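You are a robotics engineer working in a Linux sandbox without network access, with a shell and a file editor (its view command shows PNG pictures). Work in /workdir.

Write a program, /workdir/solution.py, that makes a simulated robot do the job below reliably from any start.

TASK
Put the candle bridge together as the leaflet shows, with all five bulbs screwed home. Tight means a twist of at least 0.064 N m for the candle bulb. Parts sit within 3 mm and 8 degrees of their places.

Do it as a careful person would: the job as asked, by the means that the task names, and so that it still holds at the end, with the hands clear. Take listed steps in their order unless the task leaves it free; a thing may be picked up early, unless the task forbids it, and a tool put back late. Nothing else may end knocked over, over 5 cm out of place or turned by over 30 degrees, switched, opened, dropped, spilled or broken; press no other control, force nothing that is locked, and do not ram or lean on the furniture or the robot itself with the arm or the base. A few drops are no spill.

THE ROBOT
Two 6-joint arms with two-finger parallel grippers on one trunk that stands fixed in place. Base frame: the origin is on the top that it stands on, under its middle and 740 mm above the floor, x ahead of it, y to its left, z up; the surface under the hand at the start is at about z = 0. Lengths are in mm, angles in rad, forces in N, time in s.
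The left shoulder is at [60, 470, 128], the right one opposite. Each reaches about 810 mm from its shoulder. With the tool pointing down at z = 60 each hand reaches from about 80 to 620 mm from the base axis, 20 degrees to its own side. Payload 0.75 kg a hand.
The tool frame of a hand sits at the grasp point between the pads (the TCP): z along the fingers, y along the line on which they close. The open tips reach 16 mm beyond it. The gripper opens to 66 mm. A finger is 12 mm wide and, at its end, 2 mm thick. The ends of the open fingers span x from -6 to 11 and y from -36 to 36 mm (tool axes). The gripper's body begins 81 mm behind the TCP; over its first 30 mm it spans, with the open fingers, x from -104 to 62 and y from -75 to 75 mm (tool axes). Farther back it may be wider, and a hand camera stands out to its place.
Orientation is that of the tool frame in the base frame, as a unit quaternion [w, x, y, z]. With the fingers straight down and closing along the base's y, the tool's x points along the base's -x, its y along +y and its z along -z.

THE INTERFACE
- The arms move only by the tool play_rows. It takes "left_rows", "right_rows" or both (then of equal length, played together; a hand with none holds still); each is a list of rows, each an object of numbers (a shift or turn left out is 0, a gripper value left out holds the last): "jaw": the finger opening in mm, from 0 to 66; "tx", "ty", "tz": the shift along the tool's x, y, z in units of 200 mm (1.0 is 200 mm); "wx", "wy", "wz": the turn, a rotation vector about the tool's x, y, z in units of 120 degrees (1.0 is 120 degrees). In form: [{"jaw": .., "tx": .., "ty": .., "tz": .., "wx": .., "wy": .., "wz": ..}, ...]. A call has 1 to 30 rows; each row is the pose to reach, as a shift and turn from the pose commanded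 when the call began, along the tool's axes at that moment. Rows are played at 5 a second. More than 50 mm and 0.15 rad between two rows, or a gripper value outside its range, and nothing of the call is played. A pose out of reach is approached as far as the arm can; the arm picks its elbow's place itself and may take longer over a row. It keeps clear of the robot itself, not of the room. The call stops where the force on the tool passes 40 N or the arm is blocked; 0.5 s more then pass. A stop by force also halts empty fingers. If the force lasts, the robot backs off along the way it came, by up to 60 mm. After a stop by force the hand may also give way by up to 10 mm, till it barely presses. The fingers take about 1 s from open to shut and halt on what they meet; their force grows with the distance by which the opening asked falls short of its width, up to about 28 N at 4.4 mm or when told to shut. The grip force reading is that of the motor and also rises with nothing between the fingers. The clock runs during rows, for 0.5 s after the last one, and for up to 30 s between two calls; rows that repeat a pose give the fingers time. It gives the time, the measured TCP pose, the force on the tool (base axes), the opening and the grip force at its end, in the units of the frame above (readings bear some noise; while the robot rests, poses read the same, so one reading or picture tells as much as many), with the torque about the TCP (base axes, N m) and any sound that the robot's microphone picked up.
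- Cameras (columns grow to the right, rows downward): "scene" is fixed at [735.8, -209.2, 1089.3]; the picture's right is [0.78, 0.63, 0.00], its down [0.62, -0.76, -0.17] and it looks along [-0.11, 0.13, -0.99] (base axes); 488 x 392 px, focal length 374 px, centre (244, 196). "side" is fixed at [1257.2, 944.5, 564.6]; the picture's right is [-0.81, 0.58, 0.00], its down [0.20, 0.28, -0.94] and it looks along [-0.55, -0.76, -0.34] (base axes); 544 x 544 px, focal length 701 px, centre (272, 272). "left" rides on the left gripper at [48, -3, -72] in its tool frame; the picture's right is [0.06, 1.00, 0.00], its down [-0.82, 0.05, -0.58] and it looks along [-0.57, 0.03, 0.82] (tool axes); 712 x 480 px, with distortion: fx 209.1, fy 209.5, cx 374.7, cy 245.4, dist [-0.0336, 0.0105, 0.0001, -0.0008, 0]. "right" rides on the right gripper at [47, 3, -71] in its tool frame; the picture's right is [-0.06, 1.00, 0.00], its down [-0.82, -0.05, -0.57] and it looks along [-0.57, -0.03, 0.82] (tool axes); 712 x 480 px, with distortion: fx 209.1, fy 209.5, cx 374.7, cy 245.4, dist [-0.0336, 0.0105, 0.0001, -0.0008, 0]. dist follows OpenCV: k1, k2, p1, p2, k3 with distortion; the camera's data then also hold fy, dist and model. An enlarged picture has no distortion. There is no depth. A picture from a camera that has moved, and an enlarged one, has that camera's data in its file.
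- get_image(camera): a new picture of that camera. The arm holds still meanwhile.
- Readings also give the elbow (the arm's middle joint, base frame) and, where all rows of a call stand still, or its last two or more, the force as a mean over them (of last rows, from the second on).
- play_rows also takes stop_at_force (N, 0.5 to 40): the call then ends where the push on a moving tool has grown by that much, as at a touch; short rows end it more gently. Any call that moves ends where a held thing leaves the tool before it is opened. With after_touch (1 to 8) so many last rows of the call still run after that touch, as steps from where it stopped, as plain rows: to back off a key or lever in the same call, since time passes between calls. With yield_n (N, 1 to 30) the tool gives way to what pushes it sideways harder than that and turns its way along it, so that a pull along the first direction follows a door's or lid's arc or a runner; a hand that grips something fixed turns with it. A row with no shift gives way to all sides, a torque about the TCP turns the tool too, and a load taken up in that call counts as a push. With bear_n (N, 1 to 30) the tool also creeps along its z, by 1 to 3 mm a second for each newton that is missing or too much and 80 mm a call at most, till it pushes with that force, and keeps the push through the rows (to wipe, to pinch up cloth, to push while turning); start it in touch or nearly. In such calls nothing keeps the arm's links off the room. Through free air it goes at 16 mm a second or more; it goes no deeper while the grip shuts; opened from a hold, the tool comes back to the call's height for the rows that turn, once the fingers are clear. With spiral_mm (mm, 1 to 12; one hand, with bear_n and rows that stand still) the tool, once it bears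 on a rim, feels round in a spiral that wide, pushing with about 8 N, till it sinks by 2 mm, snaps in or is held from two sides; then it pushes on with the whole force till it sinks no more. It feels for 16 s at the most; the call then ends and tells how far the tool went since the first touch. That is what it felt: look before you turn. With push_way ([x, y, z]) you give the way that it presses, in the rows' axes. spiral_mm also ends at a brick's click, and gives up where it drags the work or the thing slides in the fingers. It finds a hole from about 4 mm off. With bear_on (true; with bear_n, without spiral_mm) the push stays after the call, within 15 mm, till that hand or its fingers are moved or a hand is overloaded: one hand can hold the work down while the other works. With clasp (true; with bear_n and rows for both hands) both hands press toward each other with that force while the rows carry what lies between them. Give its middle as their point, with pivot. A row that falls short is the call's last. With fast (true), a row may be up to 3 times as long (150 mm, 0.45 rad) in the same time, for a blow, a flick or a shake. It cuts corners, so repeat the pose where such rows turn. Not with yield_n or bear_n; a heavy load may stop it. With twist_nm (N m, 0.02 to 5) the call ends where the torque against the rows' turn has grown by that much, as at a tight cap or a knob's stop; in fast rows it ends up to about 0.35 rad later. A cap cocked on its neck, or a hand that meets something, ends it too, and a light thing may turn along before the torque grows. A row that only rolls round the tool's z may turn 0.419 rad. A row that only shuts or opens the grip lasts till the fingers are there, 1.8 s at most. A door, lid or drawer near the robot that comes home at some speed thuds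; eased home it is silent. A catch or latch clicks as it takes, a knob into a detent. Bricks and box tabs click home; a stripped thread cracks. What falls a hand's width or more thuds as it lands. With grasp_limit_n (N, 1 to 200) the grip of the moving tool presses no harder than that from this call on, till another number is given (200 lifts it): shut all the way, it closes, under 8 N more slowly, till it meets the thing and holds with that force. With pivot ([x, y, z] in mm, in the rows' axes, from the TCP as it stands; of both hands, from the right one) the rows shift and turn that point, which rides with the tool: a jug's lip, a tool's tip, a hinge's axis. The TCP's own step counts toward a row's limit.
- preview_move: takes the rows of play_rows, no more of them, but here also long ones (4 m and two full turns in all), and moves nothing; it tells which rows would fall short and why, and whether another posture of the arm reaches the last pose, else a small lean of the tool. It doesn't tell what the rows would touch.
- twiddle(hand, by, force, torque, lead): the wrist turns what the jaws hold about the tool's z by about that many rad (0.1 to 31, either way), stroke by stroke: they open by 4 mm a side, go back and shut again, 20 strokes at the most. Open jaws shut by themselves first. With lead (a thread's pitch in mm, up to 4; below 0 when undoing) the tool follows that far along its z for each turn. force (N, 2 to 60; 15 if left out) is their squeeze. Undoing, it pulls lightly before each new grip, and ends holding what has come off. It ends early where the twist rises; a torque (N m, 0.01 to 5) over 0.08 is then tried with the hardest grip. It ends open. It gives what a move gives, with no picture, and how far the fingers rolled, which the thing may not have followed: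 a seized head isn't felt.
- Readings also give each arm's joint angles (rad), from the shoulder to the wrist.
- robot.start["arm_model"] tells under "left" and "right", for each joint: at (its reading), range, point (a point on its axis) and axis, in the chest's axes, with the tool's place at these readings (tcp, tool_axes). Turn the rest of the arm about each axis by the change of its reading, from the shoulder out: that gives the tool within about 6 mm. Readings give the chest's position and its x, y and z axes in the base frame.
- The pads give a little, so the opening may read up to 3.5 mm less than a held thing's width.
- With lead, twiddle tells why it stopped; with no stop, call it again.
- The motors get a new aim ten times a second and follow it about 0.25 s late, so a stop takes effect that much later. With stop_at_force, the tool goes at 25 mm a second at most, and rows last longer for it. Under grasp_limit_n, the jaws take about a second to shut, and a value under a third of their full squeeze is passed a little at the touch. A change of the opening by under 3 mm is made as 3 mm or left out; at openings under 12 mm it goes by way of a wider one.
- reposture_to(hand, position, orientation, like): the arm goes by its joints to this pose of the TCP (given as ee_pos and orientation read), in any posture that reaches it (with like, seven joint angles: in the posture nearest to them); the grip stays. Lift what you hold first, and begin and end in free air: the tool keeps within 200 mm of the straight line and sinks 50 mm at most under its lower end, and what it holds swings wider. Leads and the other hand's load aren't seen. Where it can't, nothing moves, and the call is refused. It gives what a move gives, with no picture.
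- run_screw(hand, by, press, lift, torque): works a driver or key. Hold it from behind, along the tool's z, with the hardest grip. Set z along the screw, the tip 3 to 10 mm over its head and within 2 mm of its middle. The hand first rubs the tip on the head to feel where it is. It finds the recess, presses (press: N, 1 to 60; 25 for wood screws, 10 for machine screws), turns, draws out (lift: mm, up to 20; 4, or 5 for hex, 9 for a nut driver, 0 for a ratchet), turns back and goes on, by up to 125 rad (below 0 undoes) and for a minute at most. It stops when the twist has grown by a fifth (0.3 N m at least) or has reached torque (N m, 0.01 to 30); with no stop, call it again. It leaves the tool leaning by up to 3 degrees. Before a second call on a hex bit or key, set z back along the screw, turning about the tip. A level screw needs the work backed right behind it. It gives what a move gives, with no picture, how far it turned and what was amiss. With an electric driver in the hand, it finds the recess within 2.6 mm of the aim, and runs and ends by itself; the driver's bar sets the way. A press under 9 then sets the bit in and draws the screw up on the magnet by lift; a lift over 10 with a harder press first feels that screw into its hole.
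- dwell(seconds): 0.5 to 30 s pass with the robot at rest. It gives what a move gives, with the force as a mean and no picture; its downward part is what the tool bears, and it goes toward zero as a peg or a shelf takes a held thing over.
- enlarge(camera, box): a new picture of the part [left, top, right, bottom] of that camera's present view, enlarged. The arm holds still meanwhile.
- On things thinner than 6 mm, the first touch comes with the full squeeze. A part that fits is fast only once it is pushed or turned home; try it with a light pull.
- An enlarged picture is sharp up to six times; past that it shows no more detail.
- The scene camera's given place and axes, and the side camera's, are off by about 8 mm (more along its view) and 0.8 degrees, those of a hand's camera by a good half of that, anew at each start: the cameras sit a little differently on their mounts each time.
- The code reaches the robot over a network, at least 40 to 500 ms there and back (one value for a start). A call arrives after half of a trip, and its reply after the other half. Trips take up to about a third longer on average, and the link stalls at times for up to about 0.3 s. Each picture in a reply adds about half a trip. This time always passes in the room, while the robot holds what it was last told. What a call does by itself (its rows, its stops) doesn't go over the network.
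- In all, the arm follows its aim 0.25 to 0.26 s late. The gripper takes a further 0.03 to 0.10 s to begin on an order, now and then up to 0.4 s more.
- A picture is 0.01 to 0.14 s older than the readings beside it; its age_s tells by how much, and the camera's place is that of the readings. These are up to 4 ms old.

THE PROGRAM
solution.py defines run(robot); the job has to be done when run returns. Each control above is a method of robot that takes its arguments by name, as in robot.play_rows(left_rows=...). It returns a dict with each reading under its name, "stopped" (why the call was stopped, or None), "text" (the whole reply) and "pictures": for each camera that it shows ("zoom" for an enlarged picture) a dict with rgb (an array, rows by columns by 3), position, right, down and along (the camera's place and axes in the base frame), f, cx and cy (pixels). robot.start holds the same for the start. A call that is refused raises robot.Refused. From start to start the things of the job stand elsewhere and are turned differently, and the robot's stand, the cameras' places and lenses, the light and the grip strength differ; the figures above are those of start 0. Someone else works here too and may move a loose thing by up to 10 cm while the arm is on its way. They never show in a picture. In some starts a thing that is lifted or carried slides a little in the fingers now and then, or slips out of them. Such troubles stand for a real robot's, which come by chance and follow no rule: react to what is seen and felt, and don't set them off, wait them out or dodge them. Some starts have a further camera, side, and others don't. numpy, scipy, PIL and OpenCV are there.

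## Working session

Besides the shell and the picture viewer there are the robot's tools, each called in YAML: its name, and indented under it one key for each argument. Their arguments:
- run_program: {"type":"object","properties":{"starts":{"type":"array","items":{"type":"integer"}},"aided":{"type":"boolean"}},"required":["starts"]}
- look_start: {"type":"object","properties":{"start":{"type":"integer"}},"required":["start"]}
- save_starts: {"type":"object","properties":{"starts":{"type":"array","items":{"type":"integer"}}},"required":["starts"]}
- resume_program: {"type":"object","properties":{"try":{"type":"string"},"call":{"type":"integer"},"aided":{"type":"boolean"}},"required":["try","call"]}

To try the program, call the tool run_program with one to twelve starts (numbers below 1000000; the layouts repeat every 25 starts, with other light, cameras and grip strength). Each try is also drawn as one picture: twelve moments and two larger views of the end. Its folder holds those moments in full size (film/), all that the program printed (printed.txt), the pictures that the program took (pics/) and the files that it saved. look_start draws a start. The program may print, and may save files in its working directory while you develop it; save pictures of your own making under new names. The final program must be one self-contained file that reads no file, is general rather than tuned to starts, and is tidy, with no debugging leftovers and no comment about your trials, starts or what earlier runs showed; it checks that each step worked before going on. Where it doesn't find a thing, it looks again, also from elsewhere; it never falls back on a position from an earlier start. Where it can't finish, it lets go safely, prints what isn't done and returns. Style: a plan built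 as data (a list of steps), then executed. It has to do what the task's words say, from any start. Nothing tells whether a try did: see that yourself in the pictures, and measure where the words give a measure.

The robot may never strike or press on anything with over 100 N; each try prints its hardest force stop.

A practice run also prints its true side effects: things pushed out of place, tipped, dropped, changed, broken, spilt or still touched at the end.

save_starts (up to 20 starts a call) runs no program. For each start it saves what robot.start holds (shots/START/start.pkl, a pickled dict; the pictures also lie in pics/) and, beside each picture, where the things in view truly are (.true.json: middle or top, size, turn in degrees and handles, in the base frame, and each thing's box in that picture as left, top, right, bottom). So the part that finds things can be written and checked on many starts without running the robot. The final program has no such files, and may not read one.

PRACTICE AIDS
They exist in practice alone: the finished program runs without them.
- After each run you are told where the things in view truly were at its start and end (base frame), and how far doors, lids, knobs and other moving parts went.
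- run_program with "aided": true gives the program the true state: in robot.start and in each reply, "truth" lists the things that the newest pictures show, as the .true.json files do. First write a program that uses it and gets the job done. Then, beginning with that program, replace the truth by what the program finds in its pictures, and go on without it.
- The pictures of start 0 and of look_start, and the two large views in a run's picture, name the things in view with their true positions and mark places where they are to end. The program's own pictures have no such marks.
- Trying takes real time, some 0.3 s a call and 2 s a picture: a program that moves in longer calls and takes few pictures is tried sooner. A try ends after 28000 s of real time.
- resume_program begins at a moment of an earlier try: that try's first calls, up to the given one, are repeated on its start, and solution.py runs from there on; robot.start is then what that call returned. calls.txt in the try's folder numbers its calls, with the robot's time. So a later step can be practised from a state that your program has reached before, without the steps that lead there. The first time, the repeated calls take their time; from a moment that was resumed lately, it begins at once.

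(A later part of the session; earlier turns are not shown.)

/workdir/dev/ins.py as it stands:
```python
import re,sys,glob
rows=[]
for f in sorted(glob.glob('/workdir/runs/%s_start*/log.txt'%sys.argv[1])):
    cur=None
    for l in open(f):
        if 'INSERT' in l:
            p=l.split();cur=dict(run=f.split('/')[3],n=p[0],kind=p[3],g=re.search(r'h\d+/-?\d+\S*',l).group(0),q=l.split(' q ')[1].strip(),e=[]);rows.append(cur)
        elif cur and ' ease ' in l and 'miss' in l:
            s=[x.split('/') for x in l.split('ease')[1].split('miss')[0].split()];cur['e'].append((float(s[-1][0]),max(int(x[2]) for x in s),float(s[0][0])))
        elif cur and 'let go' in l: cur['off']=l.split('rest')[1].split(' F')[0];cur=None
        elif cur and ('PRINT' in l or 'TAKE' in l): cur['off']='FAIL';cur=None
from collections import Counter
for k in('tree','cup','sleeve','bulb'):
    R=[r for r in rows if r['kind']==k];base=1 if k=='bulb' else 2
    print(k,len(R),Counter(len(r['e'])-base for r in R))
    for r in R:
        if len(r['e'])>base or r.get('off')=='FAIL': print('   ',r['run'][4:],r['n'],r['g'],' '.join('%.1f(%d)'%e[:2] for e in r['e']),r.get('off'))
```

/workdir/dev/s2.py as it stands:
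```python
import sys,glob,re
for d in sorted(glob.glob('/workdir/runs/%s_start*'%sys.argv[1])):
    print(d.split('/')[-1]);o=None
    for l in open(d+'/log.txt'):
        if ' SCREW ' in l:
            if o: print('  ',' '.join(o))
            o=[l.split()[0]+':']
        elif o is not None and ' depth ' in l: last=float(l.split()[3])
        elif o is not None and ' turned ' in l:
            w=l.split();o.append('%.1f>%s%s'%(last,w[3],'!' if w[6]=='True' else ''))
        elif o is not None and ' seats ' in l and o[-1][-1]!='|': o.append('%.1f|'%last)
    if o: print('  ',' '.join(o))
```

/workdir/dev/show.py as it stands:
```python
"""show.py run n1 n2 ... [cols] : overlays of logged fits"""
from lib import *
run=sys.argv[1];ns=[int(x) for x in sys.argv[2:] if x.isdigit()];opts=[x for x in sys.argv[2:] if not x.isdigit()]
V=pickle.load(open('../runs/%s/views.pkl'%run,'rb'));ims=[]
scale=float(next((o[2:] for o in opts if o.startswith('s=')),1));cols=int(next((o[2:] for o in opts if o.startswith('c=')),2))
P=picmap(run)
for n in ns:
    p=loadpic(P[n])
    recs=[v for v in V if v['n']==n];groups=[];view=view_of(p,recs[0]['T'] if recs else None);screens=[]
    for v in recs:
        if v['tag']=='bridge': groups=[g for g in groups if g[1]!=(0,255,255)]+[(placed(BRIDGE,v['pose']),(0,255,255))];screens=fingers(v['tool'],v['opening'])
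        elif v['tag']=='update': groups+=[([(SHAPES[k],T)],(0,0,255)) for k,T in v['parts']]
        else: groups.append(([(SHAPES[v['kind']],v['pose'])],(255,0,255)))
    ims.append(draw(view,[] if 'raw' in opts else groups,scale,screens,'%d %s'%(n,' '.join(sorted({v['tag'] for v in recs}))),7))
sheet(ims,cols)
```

run_program:
  starts: [224,200,201,202,204,205,206,207,208,209,210,211]

```text
start 224: the program ran to its end; ended at 2225 s after 1404 calls; force stops 0; side effects: none; picture: runs/034_start224/film.png
truly, at the start (base frame, mm): candle bridge middle [430.0, -4.0, 79.0], turned 87.0 degrees; drip cup middle [630.0, -322.0, 15.0], turned 150.0 degrees; candle sleeve middle [613.0, -244.0, 30.0], turned -77.0 degrees; drip cup middle [532.0, -319.0, 18.0], turned -129.0 degrees; candle sleeve middle [529.0, -375.0, 42.0], turned 90.0 degrees; drip cup middle [474.0, -305.0, 18.0], turned 177.0 degrees; candle sleeve middle [465.0, -375.0, 42.0], turned 90.0 degrees; drip cup middle [412.0, -284.0, 18.0], turned -20.0 degrees; candle sleeve middle [401.0, -375.0, 42.0], turned 90.0 degrees; drip cup middle [262.0, -251.0, 6.0], turned 55.0 degrees; candle sleeve middle [288.0, -341.0, 30.0], turned -91.0 degrees; wooden tree middle [561.0, 290.0, 32.0], turned 90.0 degrees; wooden tree middle [506.0, 191.0, 9.0], turned -155.0 degrees; wooden tree middle [378.0, 212.0, 9.0], turned 150.0 degrees; wooden tree middle [369.0, 290.0, 32.0], turned 90.0 degrees; candle bulb middle [490.0, 409.0, 28.0], turned 139.0 degrees
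truly, at the end (base frame, mm): candle bridge middle [423.0, -9.0, 79.0], turned 87.0 degrees; drip cup middle [406.0, 74.0, 75.0], turned 174.0 degrees; candle sleeve middle [406.0, 74.0, 102.0], turned -15.0 degrees; drip cup middle [396.0, -173.0, 51.0], turned -132.0 degrees; candle sleeve middle [411.0, 157.0, 78.0], turned -115.0 degrees; drip cup middle [402.0, -8.0, 99.0], turned -137.0 degrees; candle sleeve middle [403.0, -8.0, 126.0], turned 127.0 degrees; drip cup middle [411.0, 157.0, 51.0], turned 29.0 degrees; candle sleeve middle [395.0, -173.0, 78.0], turned 114.0 degrees; drip cup middle [400.0, -91.0, 75.0], turned 56.0 degrees; candle sleeve middle [399.0, -91.0, 102.0], turned -70.0 degrees; wooden tree middle [452.0, -52.0, 33.0], turned 133.0 degrees; wooden tree middle [460.0, 114.0, 33.0], turned 103.0 degrees; wooden tree middle [448.0, -136.0, 33.0], turned -48.0 degrees; wooden tree middle [456.0, 31.0, 33.0], turned 107.0 degrees; candle bulb middle [399.0, -91.0, 151.0], turned 137.0 degrees
1404 END cpu124 seated [4, 5, 5, 5] checked 19 tight 5

start 200: the program ran to its end; ended at 2210 s after 1370 calls; force stops 0; side effects: none; picture: runs/034_start200/film.png
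truly, at the start (base frame, mm): candle bridge middle [460.0, 0.0, 79.0], turned 90.0 degrees; drip cup middle [662.0, -250.0, 15.0], turned 31.0 degrees; candle sleeve middle [343.0, -444.0, 10.0], turned 150.0 degrees; drip cup middle [584.0, -248.0, 14.0], turned 147.0 degrees; candle sleeve middle [579.0, -375.0, 42.0], turned 90.0 degrees; drip cup middle [515.0, -300.0, 18.0], turned 90.0 degrees; candle sleeve middle [480.0, -230.0, 28.0], turned -3.0 degrees; drip cup middle [423.0, -284.0, 18.0], turned -152.0 degrees; candle sleeve middle [423.0, -350.0, 42.0], turned 176.0 degrees; drip cup middle [309.0, -228.0, 6.0], turned -8.0 degrees; candle sleeve middle [314.0, -366.0, 30.0], turned 178.0 degrees; wooden tree middle [582.0, 207.0, 24.0], turned 65.0 degrees; wooden tree middle [561.0, 294.0, 32.0], turned 88.0 degrees; wooden tree middle [532.0, 209.0, 9.0], turned -2.0 degrees; wooden tree middle [601.0, 244.0, 24.0], turned -101.0 degrees; candle bulb middle [642.0, 209.0, 9.0], turned 1.0 degrees
truly, at the end (base frame, mm): candle bridge middle [453.0, -3.0, 79.0], turned 90.0 degrees; drip cup middle [433.0, -168.0, 51.0], turned -22.0 degrees; candle sleeve middle [432.0, -167.0, 78.0], turned 3.0 degrees; drip cup middle [433.0, 79.0, 75.0], turned 107.0 degrees; candle sleeve middle [434.0, 80.0, 102.0], turned 52.0 degrees; drip cup middle [434.0, 162.0, 51.0], turned 145.0 degrees; candle sleeve middle [434.0, 163.0, 78.0], turned -43.0 degrees; drip cup middle [433.0, -3.0, 99.0], turned -131.0 degrees; candle sleeve middle [433.0, -3.0, 126.0], turned 132.0 degrees; drip cup middle [432.0, -86.0, 75.0], turned 4.0 degrees; candle sleeve middle [433.0, -86.0, 102.0], turned -165.0 degrees; wooden tree middle [485.0, 39.0, 33.0], turned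 -44.0 degrees; wooden tree middle [484.0, -45.0, 33.0], turned 105.0 degrees; wooden tree middle [485.0, 122.0, 33.0], turned 53.0 degrees; wooden tree middle [483.0, -128.0, 33.0], turned 0.0 degrees; candle bulb middle [434.0, 162.0, 127.0], turned -159.0 degrees
1370 END cpu114 seated [4, 5, 5, 5] checked 19 tight 5

start 201: the program ran to its end; ended at 2027 s after 1248 calls; force stops 0; side effects: none; picture: runs/034_start201/film.png
truly, at the start (base frame, mm): candle bridge middle [460.0, -14.0, 79.0], turned 87.0 degrees; drip cup middle [630.0, -425.0, 13.0], turned 22.0 degrees; candle sleeve middle [392.0, -465.0, 10.0], turned 2.0 degrees; drip cup middle [577.0, -319.0, 18.0], turned 169.0 degrees; candle sleeve middle [579.0, -375.0, 42.0], turned 90.0 degrees; drip cup middle [515.0, -300.0, 18.0], turned 90.0 degrees; candle sleeve middle [492.0, -393.0, 42.0], turned -121.0 degrees; drip cup middle [455.0, -277.0, 18.0], turned 110.0 degrees; candle sleeve middle [451.0, -375.0, 42.0], turned 90.0 degrees; drip cup middle [318.0, -244.0, 6.0], turned 104.0 degrees; candle sleeve middle [369.0, -354.0, 42.0], turned -163.0 degrees; wooden tree middle [583.0, 209.0, 24.0], turned 26.0 degrees; wooden tree middle [518.0, 246.0, 24.0], turned 65.0 degrees; wooden tree middle [483.0, 290.0, 32.0], turned 90.0 degrees; wooden tree middle [419.0, 290.0, 32.0], turned 90.0 degrees; candle bulb middle [591.0, 406.0, 28.0], turned -166.0 degrees
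truly, at the end (base frame, mm): candle bridge middle [458.0, -13.0, 79.0], turned 87.0 degrees; drip cup middle [446.0, 153.0, 51.0], turned -133.0 degrees; candle sleeve middle [447.0, 153.0, 78.0], turned -132.0 degrees; drip cup middle [443.0, 71.0, 75.0], turned -117.0 degrees; candle sleeve middle [443.0, 70.0, 102.0], turned -141.0 degrees; drip cup middle [439.0, -12.0, 99.0], turned 79.0 degrees; candle sleeve middle [439.0, -12.0, 126.0], turned -101.0 degrees; drip cup middle [430.0, -177.0, 51.0], turned 121.0 degrees; candle sleeve middle [430.0, -177.0, 78.0], turned 114.0 degrees; drip cup middle [434.0, -95.0, 75.0], turned 65.0 degrees; candle sleeve middle [434.0, -94.0, 102.0], turned -138.0 degrees; wooden tree middle [483.0, -140.0, 33.0], turned 62.0 degrees; wooden tree middle [495.0, 110.0, 33.0], turned -143.0 degrees; wooden tree middle [487.0, -57.0, 33.0], turned 123.0 degrees; wooden tree middle [492.0, 27.0, 33.0], turned -72.0 degrees; candle bulb middle [442.0, 70.0, 151.0], turned 46.0 degrees
1248 END cpu109 seated [4, 5, 5, 5] checked 19 tight 5

start 202: the program ran to its end; ended at 2066 s after 1309 calls; force stops 0; side effects: none; picture: runs/034_start202/film.png
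truly, at the start (base frame, mm): candle bridge middle [464.0, -81.0, 79.0], turned 91.0 degrees; drip cup middle [663.0, -350.0, 15.0], turned 67.0 degrees; candle sleeve middle [433.0, -504.0, 42.0], turned -160.0 degrees; drip cup middle [567.0, -415.0, 18.0], turned 111.0 degrees; candle sleeve middle [579.0, -475.0, 42.0], turned 90.0 degrees; drip cup middle [523.0, -357.0, 18.0], turned 85.0 degrees; candle sleeve middle [539.0, -493.0, 42.0], turned -126.0 degrees; drip cup middle [451.0, -400.0, 18.0], turned 90.0 degrees; candle sleeve middle [421.0, -455.0, 42.0], turned -113.0 degrees; drip cup middle [343.0, -333.0, 6.0], turned -168.0 degrees; candle sleeve middle [331.0, -465.0, 30.0], turned -100.0 degrees; wooden tree middle [611.0, 190.0, 32.0], turned 90.0 degrees; wooden tree middle [601.0, 115.0, 24.0], turned -70.0 degrees; wooden tree middle [483.0, 190.0, 32.0], turned 90.0 degrees; wooden tree middle [419.0, 190.0, 32.0], turned 90.0 degrees; candle bulb middle [482.0, 334.0, 9.0], turned 161.0 degrees
truly, at the end (base frame, mm): candle bridge middle [458.0, -85.0, 79.0], turned 92.0 degrees; drip cup middle [444.0, -250.0, 51.0], turned 33.0 degrees; candle sleeve middle [438.0, -85.0, 126.0], turned -116.0 degrees; drip cup middle [435.0, -3.0, 75.0], turned 171.0 degrees; candle sleeve middle [432.0, 80.0, 78.0], turned -141.0 degrees; drip cup middle [438.0, -85.0, 99.0], turned 122.0 degrees; candle sleeve middle [435.0, -3.0, 102.0], turned -45.0 degrees; drip cup middle [441.0, -167.0, 75.0], turned 113.0 degrees; candle sleeve middle [441.0, -167.0, 102.0], turned -63.0 degrees; drip cup middle [433.0, 80.0, 51.0], turned -86.0 degrees; candle sleeve middle [444.0, -250.0, 78.0], turned -75.0 degrees; wooden tree middle [492.0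, -209.0, 33.0], turned 165.0 degrees; wooden tree middle [490.0, -125.0, 33.0], turned -29.0 degrees; wooden tree middle [484.0, 41.0, 33.0], turned -8.0 degrees; wooden tree middle [487.0, -41.0, 33.0], turned 164.0 degrees; candle bulb middle [440.0, -168.0, 151.0], turned 95.0 degrees
1309 END cpu116 seated [4, 5, 5, 5] checked 19 tight 5

start 204: the program ran to its end; ended at 2082 s after 1356 calls; force stops 0; side effects: none; picture: runs/034_start204/film.png
truly, at the start (base frame, mm): candle bridge middle [432.0, -86.0, 79.0], turned 90.0 degrees; drip cup middle [690.0, -463.0, 12.0], turned -83.0 degrees; candle sleeve middle [636.0, -411.0, 42.0], turned -91.0 degrees; drip cup middle [579.0, -400.0, 18.0], turned 90.0 degrees; candle sleeve middle [574.0, -332.0, 30.0], turned -177.0 degrees; drip cup middle [523.0, -359.0, 18.0], turned 160.0 degrees; candle sleeve middle [539.0, -493.0, 42.0], turned 174.0 degrees; drip cup middle [451.0, -400.0, 18.0], turned 90.0 degrees; candle sleeve middle [453.0, -327.0, 23.0], turned 158.0 degrees; drip cup middle [313.0, -396.0, 6.0], turned -120.0 degrees; candle sleeve middle [365.0, -324.0, 10.0], turned 5.0 degrees; wooden tree middle [605.0, 203.0, 32.0], turned 88.0 degrees; wooden tree middle [565.0, 111.0, 24.0], turned -93.0 degrees; wooden tree middle [541.0, 144.0, 24.0], turned -6.0 degrees; wooden tree middle [413.0, 208.0, 32.0], turned 88.0 degrees; candle bulb middle [628.0, 111.0, 9.0], turned -5.0 degrees
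truly, at the end (base frame, mm): candle bridge middle [427.0, -84.0, 79.0], turned 92.0 degrees; drip cup middle [401.0, 80.0, 51.0], turned -3.0 degrees; candle sleeve middle [400.0, 80.0, 78.0], turned -70.0 degrees; drip cup middle [404.0, -3.0, 75.0], turned 127.0 degrees; candle sleeve middle [404.0, -2.0, 102.0], turned -135.0 degrees; drip cup middle [414.0, -250.0, 51.0], turned 177.0 degrees; candle sleeve middle [407.0, -85.0, 126.0], turned -129.0 degrees; drip cup middle [407.0, -85.0, 99.0], turned 123.0 degrees; candle sleeve middle [410.0, -167.0, 102.0], turned -170.0 degrees; drip cup middle [411.0, -167.0, 75.0], turned -94.0 degrees; candle sleeve middle [414.0, -250.0, 78.0], turned -71.0 degrees; wooden tree middle [453.0, 42.0, 33.0], turned 17.0 degrees; wooden tree middle [459.0, -125.0, 33.0], turned -163.0 degrees; wooden tree middle [463.0, -208.0, 33.0], turned 77.0 degrees; wooden tree middle [456.0, -41.0, 33.0], turned 107.0 degrees; candle bulb middle [401.0, 80.0, 127.0], turned -17.0 degrees
1356 END cpu124 seated [4, 5, 5, 5] checked 19 tight 5

start 205: the program ran to its end; ended at 2292 s after 1284 calls; force stops 0; side effects: none; picture: runs/034_start205/film.png
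truly, at the start (base frame, mm): candle bridge middle [451.0, 3.0, 79.0], turned 88.0 degrees; drip cup middle [603.0, -487.0, 6.0], turned -101.0 degrees; candle sleeve middle [493.0, -457.0, 10.0], turned 1.0 degrees; drip cup middle [579.0, -300.0, 18.0], turned 90.0 degrees; candle sleeve middle [577.0, -238.0, 30.0], turned 108.0 degrees; drip cup middle [515.0, -300.0, 18.0], turned 90.0 degrees; candle sleeve middle [431.0, -321.0, 42.0], turned -152.0 degrees; drip cup middle [459.0, -258.0, 18.0], turned -65.0 degrees; candle sleeve middle [530.0, -347.0, 42.0], turned -12.0 degrees; drip cup middle [307.0, -246.0, 6.0], turned -142.0 degrees; candle sleeve middle [369.0, -373.0, 42.0], turned -155.0 degrees; wooden tree middle [611.0, 290.0, 32.0], turned 90.0 degrees; wooden tree middle [501.0, 235.0, 17.0], turned -68.0 degrees; wooden tree middle [539.0, 240.0, 24.0], turned -160.0 degrees; wooden tree middle [419.0, 290.0, 32.0], turned 90.0 degrees; candle bulb middle [561.0, 406.0, 28.0], turned 123.0 degrees
truly, at the end (base frame, mm): candle bridge middle [446.0, -1.0, 79.0], turned 89.0 degrees; drip cup middle [430.0, 164.0, 51.0], turned -91.0 degrees; candle sleeve middle [429.0, 164.0, 78.0], turned 135.0 degrees; drip cup middle [426.0, -83.0, 75.0], turned 101.0 degrees; candle sleeve middle [428.0, 81.0, 102.0], turned 69.0 degrees; drip cup middle [428.0, 82.0, 75.0], turned 4.0 degrees; candle sleeve middle [425.0, -83.0, 102.0], turned -134.0 degrees; drip cup middle [424.0, -166.0, 51.0], turned -50.0 degrees; candle sleeve middle [426.0, -1.0, 126.0], turned 5.0 degrees; drip cup middle [427.0, -1.0, 99.0], turned -167.0 degrees; candle sleeve middle [424.0, -166.0, 78.0], turned -133.0 degrees; wooden tree middle [475.0, -127.0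, 33.0], turned 126.0 degrees; wooden tree middle [480.0, 124.0, 33.0], turned -97.0 degrees; wooden tree middle [477.0, -43.0, 33.0], turned -57.0 degrees; wooden tree middle [478.0, 41.0, 33.0], turned 128.0 degrees; candle bulb middle [428.0, 82.0, 151.0], turned 170.0 degrees
1107 ! screw bulb 4 home: a bulb is not seen in its socket
1128 ! screw bulb 4 home: a bulb is not seen in its socket
1146 ! screw bulb 4 home: a bulb is not seen in its socket
1284 END cpu126 seated [4, 5, 5, 5] checked 19 tight 5

start 206: the program ran to its end; ended at 2515 s after 1761 calls; force stops 0; side effects: none; picture: runs/034_start206/film.png
truly, at the start (base frame, mm): candle bridge middle [460.0, 0.0, 79.0], turned 90.0 degrees; drip cup middle [688.0, -309.0, 12.0], turned 176.0 degrees; candle sleeve middle [591.0, -462.0, 10.0], turned 174.0 degrees; drip cup middle [578.0, -263.0, 18.0], turned 73.0 degrees; candle sleeve middle [579.0, -375.0, 42.0], turned 90.0 degrees; drip cup middle [515.0, -300.0, 18.0], turned 90.0 degrees; candle sleeve middle [488.0, -376.0, 42.0], turned -68.0 degrees; drip cup middle [451.0, -300.0, 18.0], turned 90.0 degrees; candle sleeve middle [493.0, -229.0, 27.0], turned 118.0 degrees; drip cup middle [340.0, -318.0, 12.0], turned 28.0 degrees; candle sleeve middle [302.0, -257.0, 30.0], turned 175.0 degrees; wooden tree middle [596.0, 217.0, 24.0], turned -118.0 degrees; wooden tree middle [547.0, 290.0, 32.0], turned 90.0 degrees; wooden tree middle [483.0, 290.0, 32.0], turned 90.0 degrees; wooden tree middle [427.0, 245.0, 24.0], turned -84.0 degrees; candle bulb middle [645.0, 408.0, 28.0], turned 3.0 degrees
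truly, at the end (base frame, mm): candle bridge middle [460.0, -4.0, 79.0], turned 90.0 degrees; drip cup middle [441.0, 79.0, 75.0], turned -121.0 degrees; candle sleeve middle [440.0, -169.0, 78.0], turned -31.0 degrees; drip cup middle [441.0, -3.0, 99.0], turned 101.0 degrees; candle sleeve middle [441.0, 79.0, 102.0], turned 36.0 degrees; drip cup middle [440.0, -169.0, 51.0], turned 111.0 degrees; candle sleeve middle [440.0, -3.0, 126.0], turned -57.0 degrees; drip cup middle [440.0, -86.0, 75.0], turned 120.0 degrees; candle sleeve middle [442.0, 161.0, 78.0], turned 98.0 degrees; drip cup middle [442.0, 161.0, 51.0], turned -44.0 degrees; candle sleeve middle [440.0, -86.0, 102.0], turned 150.0 degrees; wooden tree middle [491.0, -46.0, 33.0], turned -86.0 degrees; wooden tree middle [492.0, 38.0, 33.0], turned 79.0 degrees; wooden tree middle [490.0, -129.0, 33.0], turned 101.0 degrees; wooden tree middle [492.0, 121.0, 33.0], turned 78.0 degrees; candle bulb middle [441.0, 79.0, 151.0], turned 37.0 degrees
272 ! put a tree in place 3: the tree does not go in
405 ! put a tree in place 3: the tree does not go in
1148 SEARCH sleeve
1512 ! screw bulb 3 home: the fingers missed the bulb
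1761 END cpu166 seated [4, 5, 5, 5] checked 19 tight 5

start 207: the program ran to its end; ended at 2525 s after 1369 calls; force stops 0; side effects: none; picture: runs/034_start207/film.png
truly, at the start (base frame, mm): candle bridge middle [457.0, -106.0, 79.0], turned 92.0 degrees; drip cup middle [673.0, -417.0, 18.0], turned 8.0 degrees; candle sleeve middle [635.0, -500.0, 42.0], turned -73.0 degrees; drip cup middle [575.0, -359.0, 18.0], turned -158.0 degrees; candle sleeve middle [579.0, -475.0, 42.0], turned 90.0 degrees; drip cup middle [515.0, -400.0, 18.0], turned 90.0 degrees; candle sleeve middle [405.0, -490.0, 42.0], turned 55.0 degrees; drip cup middle [461.0, -383.0, 18.0], turned 179.0 degrees; candle sleeve middle [443.0, -448.0, 42.0], turned 39.0 degrees; drip cup middle [316.0, -376.0, 6.0], turned -68.0 degrees; candle sleeve middle [335.0, -470.0, 30.0], turned -78.0 degrees; wooden tree middle [599.0, 124.0, 24.0], turned 113.0 degrees; wooden tree middle [547.0, 209.0, 32.0], turned 89.0 degrees; wooden tree middle [546.0, 106.0, 24.0], turned 139.0 degrees; wooden tree middle [419.0, 211.0, 32.0], turned 89.0 degrees; candle bulb middle [682.0, 164.0, 28.0], turned -132.0 degrees
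truly, at the end (base frame, mm): candle bridge middle [456.0, -107.0, 79.0], turned 93.0 degrees; drip cup middle [428.0, 56.0, 51.0], turned 108.0 degrees; candle sleeve middle [427.0, 56.0, 78.0], turned -87.0 degrees; drip cup middle [432.0, -26.0, 75.0], turned -103.0 degrees; candle sleeve middle [431.0, -26.0, 102.0], turned 129.0 degrees; drip cup middle [436.0, -108.0, 99.0], turned 123.0 degrees; candle sleeve middle [436.0, -108.0, 126.0], turned 102.0 degrees; drip cup middle [444.0, -273.0, 51.0], turned 178.0 degrees; candle sleeve middle [440.0, -191.0, 102.0], turned 66.0 degrees; drip cup middle [440.0, -190.0, 75.0], turned -53.0 degrees; candle sleeve middle [444.0, -273.0, 78.0], turned -48.0 degrees; wooden tree middle [485.0, -64.0, 33.0], turned -168.0 degrees; wooden tree middle [492.0, -231.0, 33.0], turned 155.0 degrees; wooden tree middle [488.0, -148.0, 33.0], turned -171.0 degrees; wooden tree middle [481.0, 19.0, 33.0], turned -87.0 degrees; candle bulb middle [436.0, -108.0, 175.0], turned -144.0 degrees
1369 END cpu117 seated [4, 5, 5, 5] checked 19 tight 5

start 208: the program ran to its end; ended at 2328 s after 1373 calls; force stops 0; side effects: none; picture: runs/034_start208/film.png
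truly, at the start (base frame, mm): candle bridge middle [460.0, 0.0, 79.0], turned 90.0 degrees; drip cup middle [659.0, -261.0, 18.0], turned 159.0 degrees; candle sleeve middle [724.0, -399.0, 10.0], turned 84.0 degrees; drip cup middle [593.0, -320.0, 18.0], turned -163.0 degrees; candle sleeve middle [579.0, -375.0, 42.0], turned 90.0 degrees; drip cup middle [515.0, -300.0, 18.0], turned 90.0 degrees; candle sleeve middle [401.0, -301.0, 42.0], turned -85.0 degrees; drip cup middle [451.0, -300.0, 18.0], turned 90.0 degrees; candle sleeve middle [508.0, -233.0, 29.0], turned -147.0 degrees; drip cup middle [346.0, -297.0, 13.0], turned -23.0 degrees; candle sleeve middle [302.0, -349.0, 30.0], turned 89.0 degrees; wooden tree middle [598.0, 214.0, 24.0], turned 64.0 degrees; wooden tree middle [547.0, 305.0, 32.0], turned 90.0 degrees; wooden tree middle [483.0, 305.0, 32.0], turned 90.0 degrees; wooden tree middle [553.0, 241.0, 24.0], turned 119.0 degrees; candle bulb middle [653.0, 258.0, 28.0], turned 87.0 degrees
truly, at the end (base frame, mm): candle bridge middle [458.0, -4.0, 79.0], turned 89.0 degrees; drip cup middle [441.0, 161.0, 51.0], turned 107.0 degrees; candle sleeve middle [440.0, 79.0, 102.0], turned -52.0 degrees; drip cup middle [439.0, -3.0, 99.0], turned -51.0 degrees; candle sleeve middle [440.0, 161.0, 78.0], turned 4.0 degrees; drip cup middle [437.0, -169.0, 51.0], turned 72.0 degrees; candle sleeve middle [439.0, -4.0, 126.0], turned -175.0 degrees; drip cup middle [438.0, -86.0, 75.0], turned 134.0 degrees; candle sleeve middle [437.0, -169.0, 78.0], turned -70.0 degrees; drip cup middle [439.0, 79.0, 75.0], turned -141.0 degrees; candle sleeve middle [437.0, -86.0, 102.0], turned 82.0 degrees; wooden tree middle [488.0, -46.0, 33.0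], turned 66.0 degrees; wooden tree middle [488.0, -129.0, 33.0], turned 153.0 degrees; wooden tree middle [490.0, 121.0, 33.0], turned 120.0 degrees; wooden tree middle [489.0, 38.0, 33.0], turned 87.0 degrees; candle bulb middle [440.0, 161.0, 127.0], turned 150.0 degrees
669 ! put a sleeve in place 4: the bridge is not where it was
1373 END cpu118 seated [4, 5, 5, 5] checked 19 tight 5

start 209: the program ran to its end; ended at 2175 s after 1357 calls; force stops 0; side effects: none; picture: runs/034_start209/film.png
truly, at the start (base frame, mm): candle bridge middle [451.0, -8.0, 79.0], turned 89.0 degrees; drip cup middle [676.0, -318.0, 18.0], turned -31.0 degrees; candle sleeve middle [475.0, -458.0, 10.0], turned -180.0 degrees; drip cup middle [586.0, -266.0, 18.0], turned 112.0 degrees; candle sleeve middle [587.0, -352.0, 42.0], turned 159.0 degrees; drip cup middle [503.0, -271.0, 18.0], turned 14.0 degrees; candle sleeve middle [545.0, -372.0, 42.0], turned -139.0 degrees; drip cup middle [429.0, -326.0, 18.0], turned 112.0 degrees; candle sleeve middle [491.0, -378.0, 42.0], turned -105.0 degrees; drip cup middle [323.0, -278.0, 6.0], turned 165.0 degrees; candle sleeve middle [326.0, -370.0, 30.0], turned -13.0 degrees; wooden tree middle [611.0, 290.0, 32.0], turned 90.0 degrees; wooden tree middle [610.0, 232.0, 24.0], turned 9.0 degrees; wooden tree middle [547.0, 209.0, 24.0], turned 123.0 degrees; wooden tree middle [474.0, 232.0, 13.0], turned -161.0 degrees; candle bulb middle [643.0, 360.0, 38.0], turned 90.0 degrees
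truly, at the end (base frame, mm): candle bridge middle [450.0, -10.0, 79.0], turned 89.0 degrees; drip cup middle [427.0, -174.0, 51.0], turned 12.0 degrees; candle sleeve middle [433.0, 156.0, 78.0], turned 43.0 degrees; drip cup middle [431.0, 73.0, 75.0], turned 176.0 degrees; candle sleeve middle [431.0, 73.0, 102.0], turned -108.0 degrees; drip cup middle [434.0, 155.0, 51.0], turned 63.0 degrees; candle sleeve middle [430.0, -10.0, 126.0], turned 87.0 degrees; drip cup middle [430.0, -10.0, 99.0], turned 119.0 degrees; candle sleeve middle [429.0, -92.0, 102.0], turned -70.0 degrees; drip cup middle [428.0, -92.0, 75.0], turned 174.0 degrees; candle sleeve middle [426.0, -174.0, 78.0], turned 3.0 degrees; wooden tree middle [479.0, -136.0, 33.0], turned 134.0 degrees; wooden tree middle [482.0, 31.0, 33.0], turned -98.0 degrees; wooden tree middle [480.0, -52.0, 33.0], turned -170.0 degrees; wooden tree middle [483.0, 114.0, 33.0], turned -166.0 degrees; candle bulb middle [430.0, -10.0, 175.0], turned 108.0 degrees
1357 END cpu130 seated [4, 5, 5, 5] checked 19 tight 5

start 210: the program ran to its end; ended at 2507 s after 1493 calls; force stops 0; side effects: none; picture: runs/034_start210/film.png
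truly, at the start (base frame, mm): candle bridge middle [410.0, -50.0, 79.0], turned 90.0 degrees; drip cup middle [607.0, -375.0, 18.0], turned 60.0 degrees; candle sleeve middle [614.0, -440.0, 42.0], turned 50.0 degrees; drip cup middle [529.0, -350.0, 18.0], turned 90.0 degrees; candle sleeve middle [529.0, -425.0, 42.0], turned 90.0 degrees; drip cup middle [470.0, -323.0, 18.0], turned -45.0 degrees; candle sleeve middle [462.0, -398.0, 42.0], turned 169.0 degrees; drip cup middle [409.0, -374.0, 18.0], turned -67.0 degrees; candle sleeve middle [385.0, -279.0, 28.0], turned 154.0 degrees; drip cup middle [347.0, -370.0, 18.0], turned -104.0 degrees; candle sleeve middle [257.0, -380.0, 10.0], turned -99.0 degrees; wooden tree middle [552.0, 273.0, 32.0], turned 93.0 degrees; wooden tree middle [488.0, 270.0, 32.0], turned 93.0 degrees; wooden tree middle [497.0, 159.0, 24.0], turned -79.0 degrees; wooden tree middle [360.0, 263.0, 32.0], turned 93.0 degrees; candle bulb middle [613.0, 231.0, 28.0], turned 3.0 degrees
truly, at the end (base frame, mm): candle bridge middle [407.0, -53.0, 79.0], turned 91.0 degrees; drip cup middle [384.0, 112.0, 51.0], turned 132.0 degrees; candle sleeve middle [384.0, 112.0, 78.0], turned 82.0 degrees; drip cup middle [387.0, -53.0, 99.0], turned 125.0 degrees; candle sleeve middle [386.0, 30.0, 102.0], turned 165.0 degrees; drip cup middle [386.0, 29.0, 75.0], turned -1.0 degrees; candle sleeve middle [387.0, -53.0, 126.0], turned -147.0 degrees; drip cup middle [390.0, -218.0, 51.0], turned -37.0 degrees; candle sleeve middle [388.0, -135.0, 102.0], turned 4.0 degrees; drip cup middle [389.0, -135.0, 75.0], turned -64.0 degrees; candle sleeve middle [390.0, -218.0, 78.0], turned -100.0 degrees; wooden tree middle [440.0, -177.0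, 33.0], turned 135.0 degrees; wooden tree middle [435.0, 73.0, 33.0], turned -54.0 degrees; wooden tree middle [438.0, -94.0, 33.0], turned -2.0 degrees; wooden tree middle [437.0, -10.0, 33.0], turned 139.0 degrees; candle bulb middle [390.0, -218.0, 127.0], turned -4.0 degrees
280 ! put a tree in place 3: the tree does not go in
824 SEARCH sleeve
888 SEARCH sleeve
1493 END cpu140 seated [4, 5, 5, 5] checked 19 tight 5

start 211: the program ran to its end; ended at 2054 s after 1293 calls; force stops 0; side effects: none; picture: runs/034_start211/film.png
truly, at the start (base frame, mm): candle bridge middle [388.0, -62.0, 79.0], turned 88.0 degrees; drip cup middle [629.0, -341.0, 15.0], turned 124.0 degrees; candle sleeve middle [610.0, -454.0, 42.0], turned -60.0 degrees; drip cup middle [529.0, -350.0, 18.0], turned 90.0 degrees; candle sleeve middle [529.0, -425.0, 42.0], turned 90.0 degrees; drip cup middle [465.0, -350.0, 18.0], turned 90.0 degrees; candle sleeve middle [486.0, -416.0, 42.0], turned 130.0 degrees; drip cup middle [395.0, -384.0, 18.0], turned 107.0 degrees; candle sleeve middle [448.0, -411.0, 42.0], turned 95.0 degrees; drip cup middle [267.0, -316.0, 6.0], turned -87.0 degrees; candle sleeve middle [333.0, -323.0, 42.0], turned 65.0 degrees; wooden tree middle [418.0, 181.0, 9.0], turned 1.0 degrees; wooden tree middle [519.0, 166.0, 24.0], turned 8.0 degrees; wooden tree middle [480.0, 170.0, 24.0], turned -152.0 degrees; wooden tree middle [369.0, 240.0, 32.0], turned 90.0 degrees; candle bulb middle [355.0, 381.0, 9.0], turned 8.0 degrees
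truly, at the end (base frame, mm): candle bridge middle [385.0, -60.0, 79.0], turned 89.0 degrees; drip cup middle [364.0, -142.0, 75.0], turned 134.0 degrees; candle sleeve middle [369.0, 105.0, 78.0], turned 76.0 degrees; drip cup middle [369.0, 105.0, 51.0], turned 169.0 degrees; candle sleeve middle [367.0, 23.0, 102.0], turned 140.0 degrees; drip cup middle [362.0, -224.0, 51.0], turned 112.0 degrees; candle sleeve middle [365.0, -60.0, 126.0], turned 177.0 degrees; drip cup middle [367.0, 23.0, 75.0], turned 178.0 degrees; candle sleeve middle [363.0, -141.0, 102.0], turned 131.0 degrees; drip cup middle [365.0, -60.0, 99.0], turned -68.0 degrees; candle sleeve middle [361.0, -224.0, 78.0], turned 74.0 degrees; wooden tree middle [419.0, 65.0, 33.0], turned -46.0 degrees; wooden tree middle [416.0, -102.0, 33.0], turned 80.0 degrees; wooden tree middle [414.0, -185.0, 33.0], turned -86.0 degrees; wooden tree middle [417.0, -19.0, 33.0], turned 138.0 degrees; candle bulb middle [364.0, -142.0, 151.0], turned 103.0 degrees
518 ! put a cup in place 1: a cup is not where it was
1293 END cpu121 seated [4, 5, 5, 5] checked 19 tight 5
```

```bash
cd /workdir/dev; cp -r ../src ../src_v6; python3 s2.py 034 | cut -c1-170; python3 ins.py 034 | cut -c1-200
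```

```text
034_start200
   845: 4.4>5.72 6.3>5.72 7.9>5.72 9.6>1.85! 10.2>0.25! 10.2|
   939: 4.5>5.72 6.7>5.72 8.0>5.72 9.6>1.90! 10.1>0.05! 10.2|
   1035: 4.6>2.44 5.5>0.00! 5.3>2.44 6.2>2.44 6.8>2.44 7.8>2.44 8.3>2.44 9.0>2.44 8.8>2.44 8.8>0.62! 8.9>2.44 8.7>0.12! 8.8>0.12! 8.9|
   1200: 3.9>5.72 6.5>5.72 8.4>5.72 10.1>1.77! 10.2>0.10! 10.2|
   1296: 3.5>5.72 5.1>5.72 6.6>5.72 8.5>1.84! 9.5>0.06! 11.6|
034_start201
   746: 4.7>5.72 5.9>5.72 8.0>5.72 9.7>1.94! 10.2>0.29! 10.5|
   837: 4.6>5.79 5.3>5.79 7.5>5.79 9.3>2.02! 9.9>0.10! 10.1|
   935: 4.8>2.23 5.5>2.23 6.0>2.23 6.7>2.23 7.3>2.23 7.8>2.23 8.0>2.23 8.3>2.23 8.2>1.25! 8.8>0.23! 8.7|
   1071: 4.9>5.72 6.1>5.72 6.6>5.72 7.2>1.75! 12.0>0.05! 13.7|
   1171: 3.8>5.72 4.8>5.72 7.3>5.72 9.5>2.13! 9.8>0.05! 9.4|
034_start202
   815: 4.7>5.72 6.3>5.72 8.0>5.72 9.7>1.28! 10.1>0.59! 10.2|
   903: 4.9>5.72 6.2>5.72 8.2>5.72 9.7>1.71! 10.4>0.15! 10.3|
   999: 4.5>5.72 6.0>5.72 7.5>5.72 9.3>1.51! 9.7>0.25! 9.8|
   1102: 4.7>2.02 5.3>2.02 6.1>2.02 6.6>2.02 7.1>2.02 7.8>2.02 8.2>2.02 8.7>2.02 8.6>2.02 9.7>0.24! 10.1>0.10! 10.2|
   1235: 3.4>5.72 4.8>5.72 7.2>5.72 9.3>1.82! 10.1>0.25! 10.2|
034_start204
   846: 4.7>5.72 6.3>5.72 8.1>5.72 9.6>1.63! 10.3>0.20! 10.2|
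   939: 4.3>5.72 5.4>5.72 7.6>5.72 9.2>2.19! 9.7>0.05! 10.0|
   1033: 5.4>5.79 6.7>5.79 8.2>5.79 9.9>1.72! 10.7>0.10! 10.5|
   1129: 4.7>2.37 5.3>2.37 6.0>2.37 6.6>2.37 7.0>2.37 7.8>2.37 8.2>2.37 9.1>2.29! 9.8>0.20! 9.8|
   1282: 3.3>5.72 5.9>5.72 7.5>5.72 9.1>2.05! 9.9>0.00! 10.0|
034_start205
   798: 4.4>5.72 5.6>5.72 8.0>5.72 9.6>1.74! 10.2>0.05! 10.1|
   890: 4.4>5.72 5.4>5.72 7.5>5.72 9.0>2.93! 10.1>0.20! 10.1|
   976: 4.7>2.37 5.1>2.37 5.8>2.37 6.7>2.37 7.2>2.37 8.3>2.37 8.5>2.37 8.6>2.25! 8.9>0.04! 8.8|
   1101:
   1107: 2.5|
   1110: 3.9>5.72
   1128: 3.9|
   1131: 5.0>5.72
   1146: 5.0|
   1149: 7.6>5.72 8.8>1.46! 8.9>0.09! 8.9|
   1216: 4.2>5.72 5.5>5.72 7.6>5.72 9.3>1.76! 10.0>0.10! 10.1|
034_start206
   1231: 4.2>5.72 6.2>5.72 7.9>5.72 9.6>1.55! 10.2>1.72! 10.2>0.15! 9.9|
   1329: 4.3>5.72 5.8>5.72 7.8>5.72 9.7>1.24! 10.1>2.90 10.3>0.20! 9.9>0.05! 9.8|
   1438: 4.8>1.06! 5.2>2.16 6.0>2.16 6.4>2.16 7.0>2.16 7.8>2.16
   1513: 8.1>2.16 8.7>2.16 8.6>2.16 8.6>0.84! 9.2>0.04! 8.9|
   1603: 3.9>5.72 5.0>5.72 8.0>5.72 9.8>1.77! 10.2>0.20! 10.8|
   1694: 3.5>5.79 5.0>5.79 6.4>5.79 9.4>1.42! 9.6>0.28! 9.7|
034_start207
   849: 4.2>5.72 5.9>5.72 7.6>5.72 9.4>2.15! 10.1>0.10! 9.9|
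   930: 4.8>5.72 6.5>5.72 8.0>5.72 9.7>1.33! 10.2>0.15! 10.1|
   1027: 4.8>5.72 6.2>5.72 7.7>5.72 9.5>0.24! 9.7>1.46! 10.1|
   1129: 4.7>0.04! 4.7>2.16 5.2>2.16 5.9>2.16 6.5>2.16 7.2>2.16 7.7>2.16 8.3>2.16 8.6>2.16 8.8>1.58! 9.0>0.22! 10.3|
   1269: 3.7>5.72 6.1>5.72 8.8>5.72 8.8>1.55! 10.5>0.10! 10.6|
034_start208
   854: 4.5>5.72 6.0>5.72 7.8>5.72 9.6>1.91! 10.2>0.10! 10.2|
   947: 4.9>2.65 5.8>2.65 6.4>2.65 7.1>2.65 7.6>2.65 8.1>2.65 8.3>2.65 10.0>0.58! 10.2>0.00! 10.2|
   1068: 4.8>2.23 5.4>2.23 6.3>2.23 6.8>2.23 7.5>2.23 7.9>2.23 8.8>2.23 9.1>2.23 9.3>1.14! 9.2>0.42! 9.4|
   1205: 4.0>5.72 5.2>5.72 7.5>5.72 9.5>2.08! 10.8>0.00! 10.2|
   1293: 4.2>5.72 5.4>5.72 7.5>5.72 9.0>1.35! 9.6>3.06! 10.0>0.05! 9.5|
034_start209
   818: 4.4>5.72 6.1>5.72 8.0>5.72 9.7>1.69! 10.2>0.10! 10.1|
   930: 4.6>1.94! 5.1>5.72 7.2>5.72 8.8>5.43! 10.3>0.15! 10.2|
   1035: 4.5>2.51 5.4>2.51 5.9>2.51 6.8>2.51 7.8>2.51 8.2>2.51 8.9>2.51 9.0>2.51 8.9>1.06! 9.0>0.09! 9.0|
   1168: 4.8>2.51 5.6>2.51 5.8>2.51 6.7>2.51 7.4>2.51 8.2>2.51 9.0>2.51 9.9>1.15! 10.1>0.09! 10.1|
   1266: 3.4>5.72 4.4>5.72 7.4>5.72 9.0>1.75! 9.3>0.71! 9.3>4.21 9.7>0.10! 9.8>0.15! 9.9|
034_start210
   1016: 4.7>5.72 6.2>5.72 8.0>5.72 9.5>1.87! 10.1>0.20! 10.0|
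   1123: 4.6>5.72 3.9>5.72 8.0>5.72 9.9>1.62! 10.2>0.05! 10.2|
   1219: 4.7>5.72 5.4>5.72 7.2>5.72 8.8>1.55! 9.7>0.00! 9.4|
   1324: 4.4>2.93 5.0>2.93 6.1>2.93 6.5>2.93 8.0>2.93 8.8>2.93 9.6>0.99! 9.6>0.45! 9.7|
   1428: 5.2>5.72 6.1>5.72 7.6>5.72 9.9>1.77! 10.4>0.20! 10.2|
034_start211
   816: 5.0>5.72 6.7>5.72 8.4>5.72 9.9>1.57! 10.7>0.00! 10.5|
   900: 4.3>5.72 5.8>5.72 7.7>5.72 9.5>1.72! 10.3>0.05! 10.0|
   995: 4.6>5.72 5.8>5.72 3.6>5.72 9.1>1.73! 9.8>1.33! 9.6>0.11! 9.6|
   1101: 3.9>3.07 5.0>3.07 6.4>3.07 7.2>3.07 8.4>3.07 9.1>3.07 10.0>0.20! 9.9>0.10! 9.9|
   1219: 3.6>5.72 5.9>5.72 7.5>5.72 9.4>1.67! 9.8>0.05! 9.8|
034_start224
   873: 4.7>5.72 6.3>5.72 7.8>5.72 9.6>1.49! 10.2>0.15! 10.1|
   959: 4.8>5.72 6.3>5.72 7.5>5.72 9.8>1.52! 10.1>0.20! 10.3|
   1052: 4.8>2.65 5.4>2.65 6.3>2.65 7.0>2.65 7.9>2.65 8.5>2.65 8.8>2.65 9.0>0.31! 9.2>0.99! 8.9|
   1209: 3.6>4.05 4.0>4.05 7.0>4.05 8.1>4.05 9.1>3.02! 10.0>0.25! 10.0|
   1331: 3.8>5.72 5.1>5.72 7.1>5.72 9.0>1.90! 10.0>0.25! 9.8|
tree 80 Counter({0: 55, 2: 11, 1: 8, 6: 3, 4: 2, 5: 1})
    start200 107 h21/44 3.8(6) -1.8(2) -0.2(2)  [ 0.2 -2.7 -0.6]
    start200 159 h22/43 5.2(8) 5.3(5) -0.3(3) 0.5(5)  [ 1.   0.7 -0.7]
    start200 265 h21/45 2.6(6) -3.7(8) 2.9(6)  [ 0.4 -2.   2.7]
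    start201 146 h26/55 1.7(1) -1.5(3) -2.5(0)  [0.6 0.6 1.2]
    start202 298 h23/34 5.2(7) 3.8(8) -0.9(2) 1.3(8)  [0.3 1.5 0.6]
    start204 175 h25/55 9.5(5) 3.1(6) -1.2(2) 0.9(6)  [-0.5  1.   0.6]
    start204 332 h22/34 5.5(8) 0.5(4) 0.0(6)  [-0.3  0.9  1.2]
    start205 219 h20/44 4.8(7) -1.3(2) -0.5(2)  [ 0.7 -1.   0.1]
    start206 138 h25/56 5.2(6) 6.2(5) 3.1(6) 5.3(5) 3.3(6) 5.1(5) 4.9(5) 6.1(5) FAIL
    start206 273 h26/61 3.5(6) 5.0(5) 6.6(5) 5.2(5) 5.2(6) 4.6(5) 5.2(5) 5.3(6) FAIL
    start206 406 h26/63 5.8(6) 5.0(5) 3.6(7) 5.0(5) -1.2(1) -0.8(4)  [ 1.8  5.  -0.7]
    start206 583 h24/0 2.2(11) 5.8(9) 6.1(11) 6.8(8) 5.5(11) 7.4(7) 5.8(9) None
    start207 144 h19/35 3.8(6) -1.6(5) 0.4(4)  [-1.1  1.5 -0.1]
    start207 324 h26/45 4.7(5) 5.1(5) -0.1(4) -0.1(2)  [-0.4  3.3  0.8]
    start208 146 h22/45 3.4(6) 5.1(6) 1.5(5) -0.3(3)  [0.2 1.5 1.8]
    start209 141 h25/44 4.8(7) 5.4(7) 0.4(3) -1.9(3)  [-0.2  2.1  0.4]
    start209 285 h20/55 4.3(7) -3.3(5) 0.1(4)  [1.  0.8 1.2]
    start210 145 h25/55 4.9(6) 5.4(5) 3.8(5) 5.0(5) 4.8(6) 4.2(7) 5.2(5) 5.4(6) FAIL
    start210 281 h25/56 3.9(5) 5.6(7) 3.4(5) 4.3(5) -2.3(3) -0.7(1)  [1.1 4.8 1.5]
    start210 460 h20/0 6.0(8) -2.1(3) 1.8(7)  [0.6 1.3 0.9]
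    start211 97 h20/24 6.2(10) 6.3(11) 2.1(2) 0.5(5)  [ 3.  -2.2  1. ]
    start211 239 h19/24 5.4(11) 5.5(9) -0.3(4) -0.8(4)  [ 2.5 -2.6  1.1]
    start211 303 h19/66 4.5(6) 3.3(5) -1.2(5) -0.4(2)  [3.3 1.1 0.2]
    start224 138 h25/45 5.1(5) 4.8(6) -0.7(2) 0.4(2)  [ 1.2  2.4 -0.4]
    start224 265 h19/23 4.9(8) 5.1(7) 0.0(2) 0.2(4)  [ 3.  -2.   1.2]
cup 60 Counter({0: 60})
sleeve 61 Counter({0: 60, -2: 1})
    start208 666 h49/65  FAIL
bulb 69 Counter({0: 67, 1: 2})
    start210 1083 h21/54 5.5(6) 0.8(7)  [-0.  -0.2 -0.5]
    start224 1298 h17/90 2.2(7) -2.0(3)  [-0.8 -0.3  0. ]
```

```bash
cd /workdir/dev; W=150 ./L 034_start206 112 200 | grep -v check_seats | sed -e 's/ease .* miss/ease miss/' | head -60
```

```text
 114 190 ease miss [-0. 0.6 
 115 190 check_grip tree True n83/0.63 n83/0.63 n82/0.63 n79/0.64 n93/0.57 n89/0.45 n117/0.34 n69/0.24 [ 0. -0. 0.] 0.2
 120 195 ease miss [0.9 0.8 0.5] F [2.6, 2.2, 0.8]
 120 195 let go, foot off rest [0.9 1. 1.4] F [2.6, 2.2, 0.8]
 120 195 before opening Tq [-0.06, 0.09, 0.08] F [2.6, 2.2, 0.8]
 121 196 grip 25 24.6 Tq [0.03, 0.07, 0.03] F [1.8, 2.8, 0.1]
 123 197 bridge n830 f0.78 l0.51 [-0.9 1.7 0.3] [ 0.5 -0.1 -0.1]
 123 197 seats True []
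 123 197 TAKE left tree [532.2 278.8 31.1] tilt0 h24/55 jaw31 > bridge[31 42] 4.0 cpu22
 126 211 update [('tree', [532, 278, 31], 0, 0.57)]
 126 211 pinpoint tree n71 f0.81 l0.72 [1.2 1.2 0.5] 0.0 [533.5 279.2 31.7] tilt0
 128 214 pinpoint tree n167 f0.84 l0.80 [-0.6 0.5 -0.4] 0.3 [532.9 279.7 31.3] tilt0
 135 221 ease miss [-0. 0.5 -1.1] F [0.9, -1.1, 0.0]
 136 222 grip 0 16.6 Tq [-0.01, -0.02, -0.02] F [1.8, -1.0, 2.9]
 138 224 check_grip tree True n156/0.66 n159/0.69 n162/0.68 n162/0.68 n173/0.41 n148/0.39 n174/0.38 n113/0.33 [-0.7 1.4 -0.6] 0.6
 138 224 INSERT tree bridge[31 42] h25/56 jaw31 q [-0.5 1. 0.7 -1. 1.4 1.8]
 140 228 check_grip tree True n111/0.70 n109/0.70 [0.1 0. 0. ] 0.6
 140 228 bridge n936 f0.78 l0.46 [-0.3 -1.2 0.2] [-0. 0.1 0.1]
 142 231 check_grip tree True n119/0.68 n115/0.69 n115/0.69 n115/0.68 n130/0.41 n108/0.39 n135/0.44 n93/0.35 [0.1 0.1 0. ] 0.1
 142 231 bridge n899 f0.80 l0.69 [-1.3 -1. -0.3] [-0.1 -0. 0. ]
 151 241 ease miss [ 0.5 -0.9 5.2] F [-2.0, 0.7, 0.9]
 152 241 check_grip tree True n116/0.68 n117/0.68 n117/0.68 n118/0.67 n122/0.46 n108/0.66 n132/0.38 n88/0.37 [-0.1 -0.2 -0. ] 0.2
 156 245 check_grip tree True n116/0.70 n114/0.70 n115/0.70 n115/0.71 [-0. -0.1 -0. ] 0.5
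 156 245 bridge n894 f0.80 l0.67 [ 0.3 -0. -0.3] [-0.1 -0.2 -0. ]
 169 258 ease 17.0/0.8/0/8 15.9/0.6/1/7 15.2/0.4/0/4 13.4/0.6/2/1 12.4/1.0/1/0 11.5/1.1/1/1 4.8/1.2/0/7 4.6/1.2/2/10 4.2/1.0/3/2 4.3/0.4/5/11 4.2/0.5/
 170 258 check_grip tree True n123/0.62 n123/0.62 n122/0.62 n123/0.62 n126/0.52 n112/0.62 n128/0.42 n66/0.42 [ 0. -0. 0.1] 4.4
 174 261 check_grip tree True n121/0.64 n122/0.64 n123/0.64 n122/0.64 n124/0.54 n114/0.37 n115/0.44 n108/0.35 [-0. 0.1 -0. ] 0.2
 174 261 bridge n923 f0.79 l0.74 [-0.1 -0. -0.1] [-0. -0.1 -0. ]
 183 271 ease miss [-0.2 -0. 3.1] F [3.8, -0.9, 0.9
 184 271 check_grip tree True n114/0.61 n117/0.60 n117/0.59 n119/0.58 n120/0.50 n111/0.62 n101/0.39 n76/0.37 [ 0. -0. 0.] 0.7
 188 276 check_grip tree True n121/0.63 n124/0.64 n126/0.63 n123/0.64 n124/0.50 n110/0.33 n113/0.46 n110/0.38 [-0.1 -0. -0. ] 0.3
 188 276 bridge n926 f0.78 l0.73 [-0.1 -0.6 -0.7] [-0.1 -0. -0. ]
 199 288 ease miss [ 0.2 -0
 200 288 check_grip tree True n121/0.64 n122/0.64 n121/0.64 n120/0.63 n125/0.51 n106/0.52 n108/0.44 n89/0.34 [ 0. -0. 0.] 0.5
```

```bash
cd /workdir/dev; python3 show.py 034_start206 142 152 156 170 s=1 c=2; cp ../m.png ../m1.png; python3 show.py 034_start206 152 raw s=2 c=1; cat zoomv.py
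```

```text
from lib import *
run=sys.argv[1];P=picmap(run);V=pickle.load(open('../runs/%s/views.pkl'%run,'rb'));ims=[]
for n in map(int,sys.argv[2:]):
    v=[v for v in V if v['n']==n and 'kind' in v][-1];b=[v for v in V if v['n']<=n and v['tag']=='bridge'][-1]
    view=View(loadpic(P[n])['rgb'],v['f'],v['middle'],v['T'],v['balance']);sh=SHAPES[v['kind']]
    view=view.around(apply(v['pose'],(0,0,6)),27);view.pixels=np.uint8(255*(view.pixels/255)**.7)
    ims.append(draw(view,[([(sh,v['pose'])],(255,0,255)),(placed(BRIDGE,b['pose']),(0,255,255))],520/view.height,(),str(n),14))
sheet(ims,4)
```

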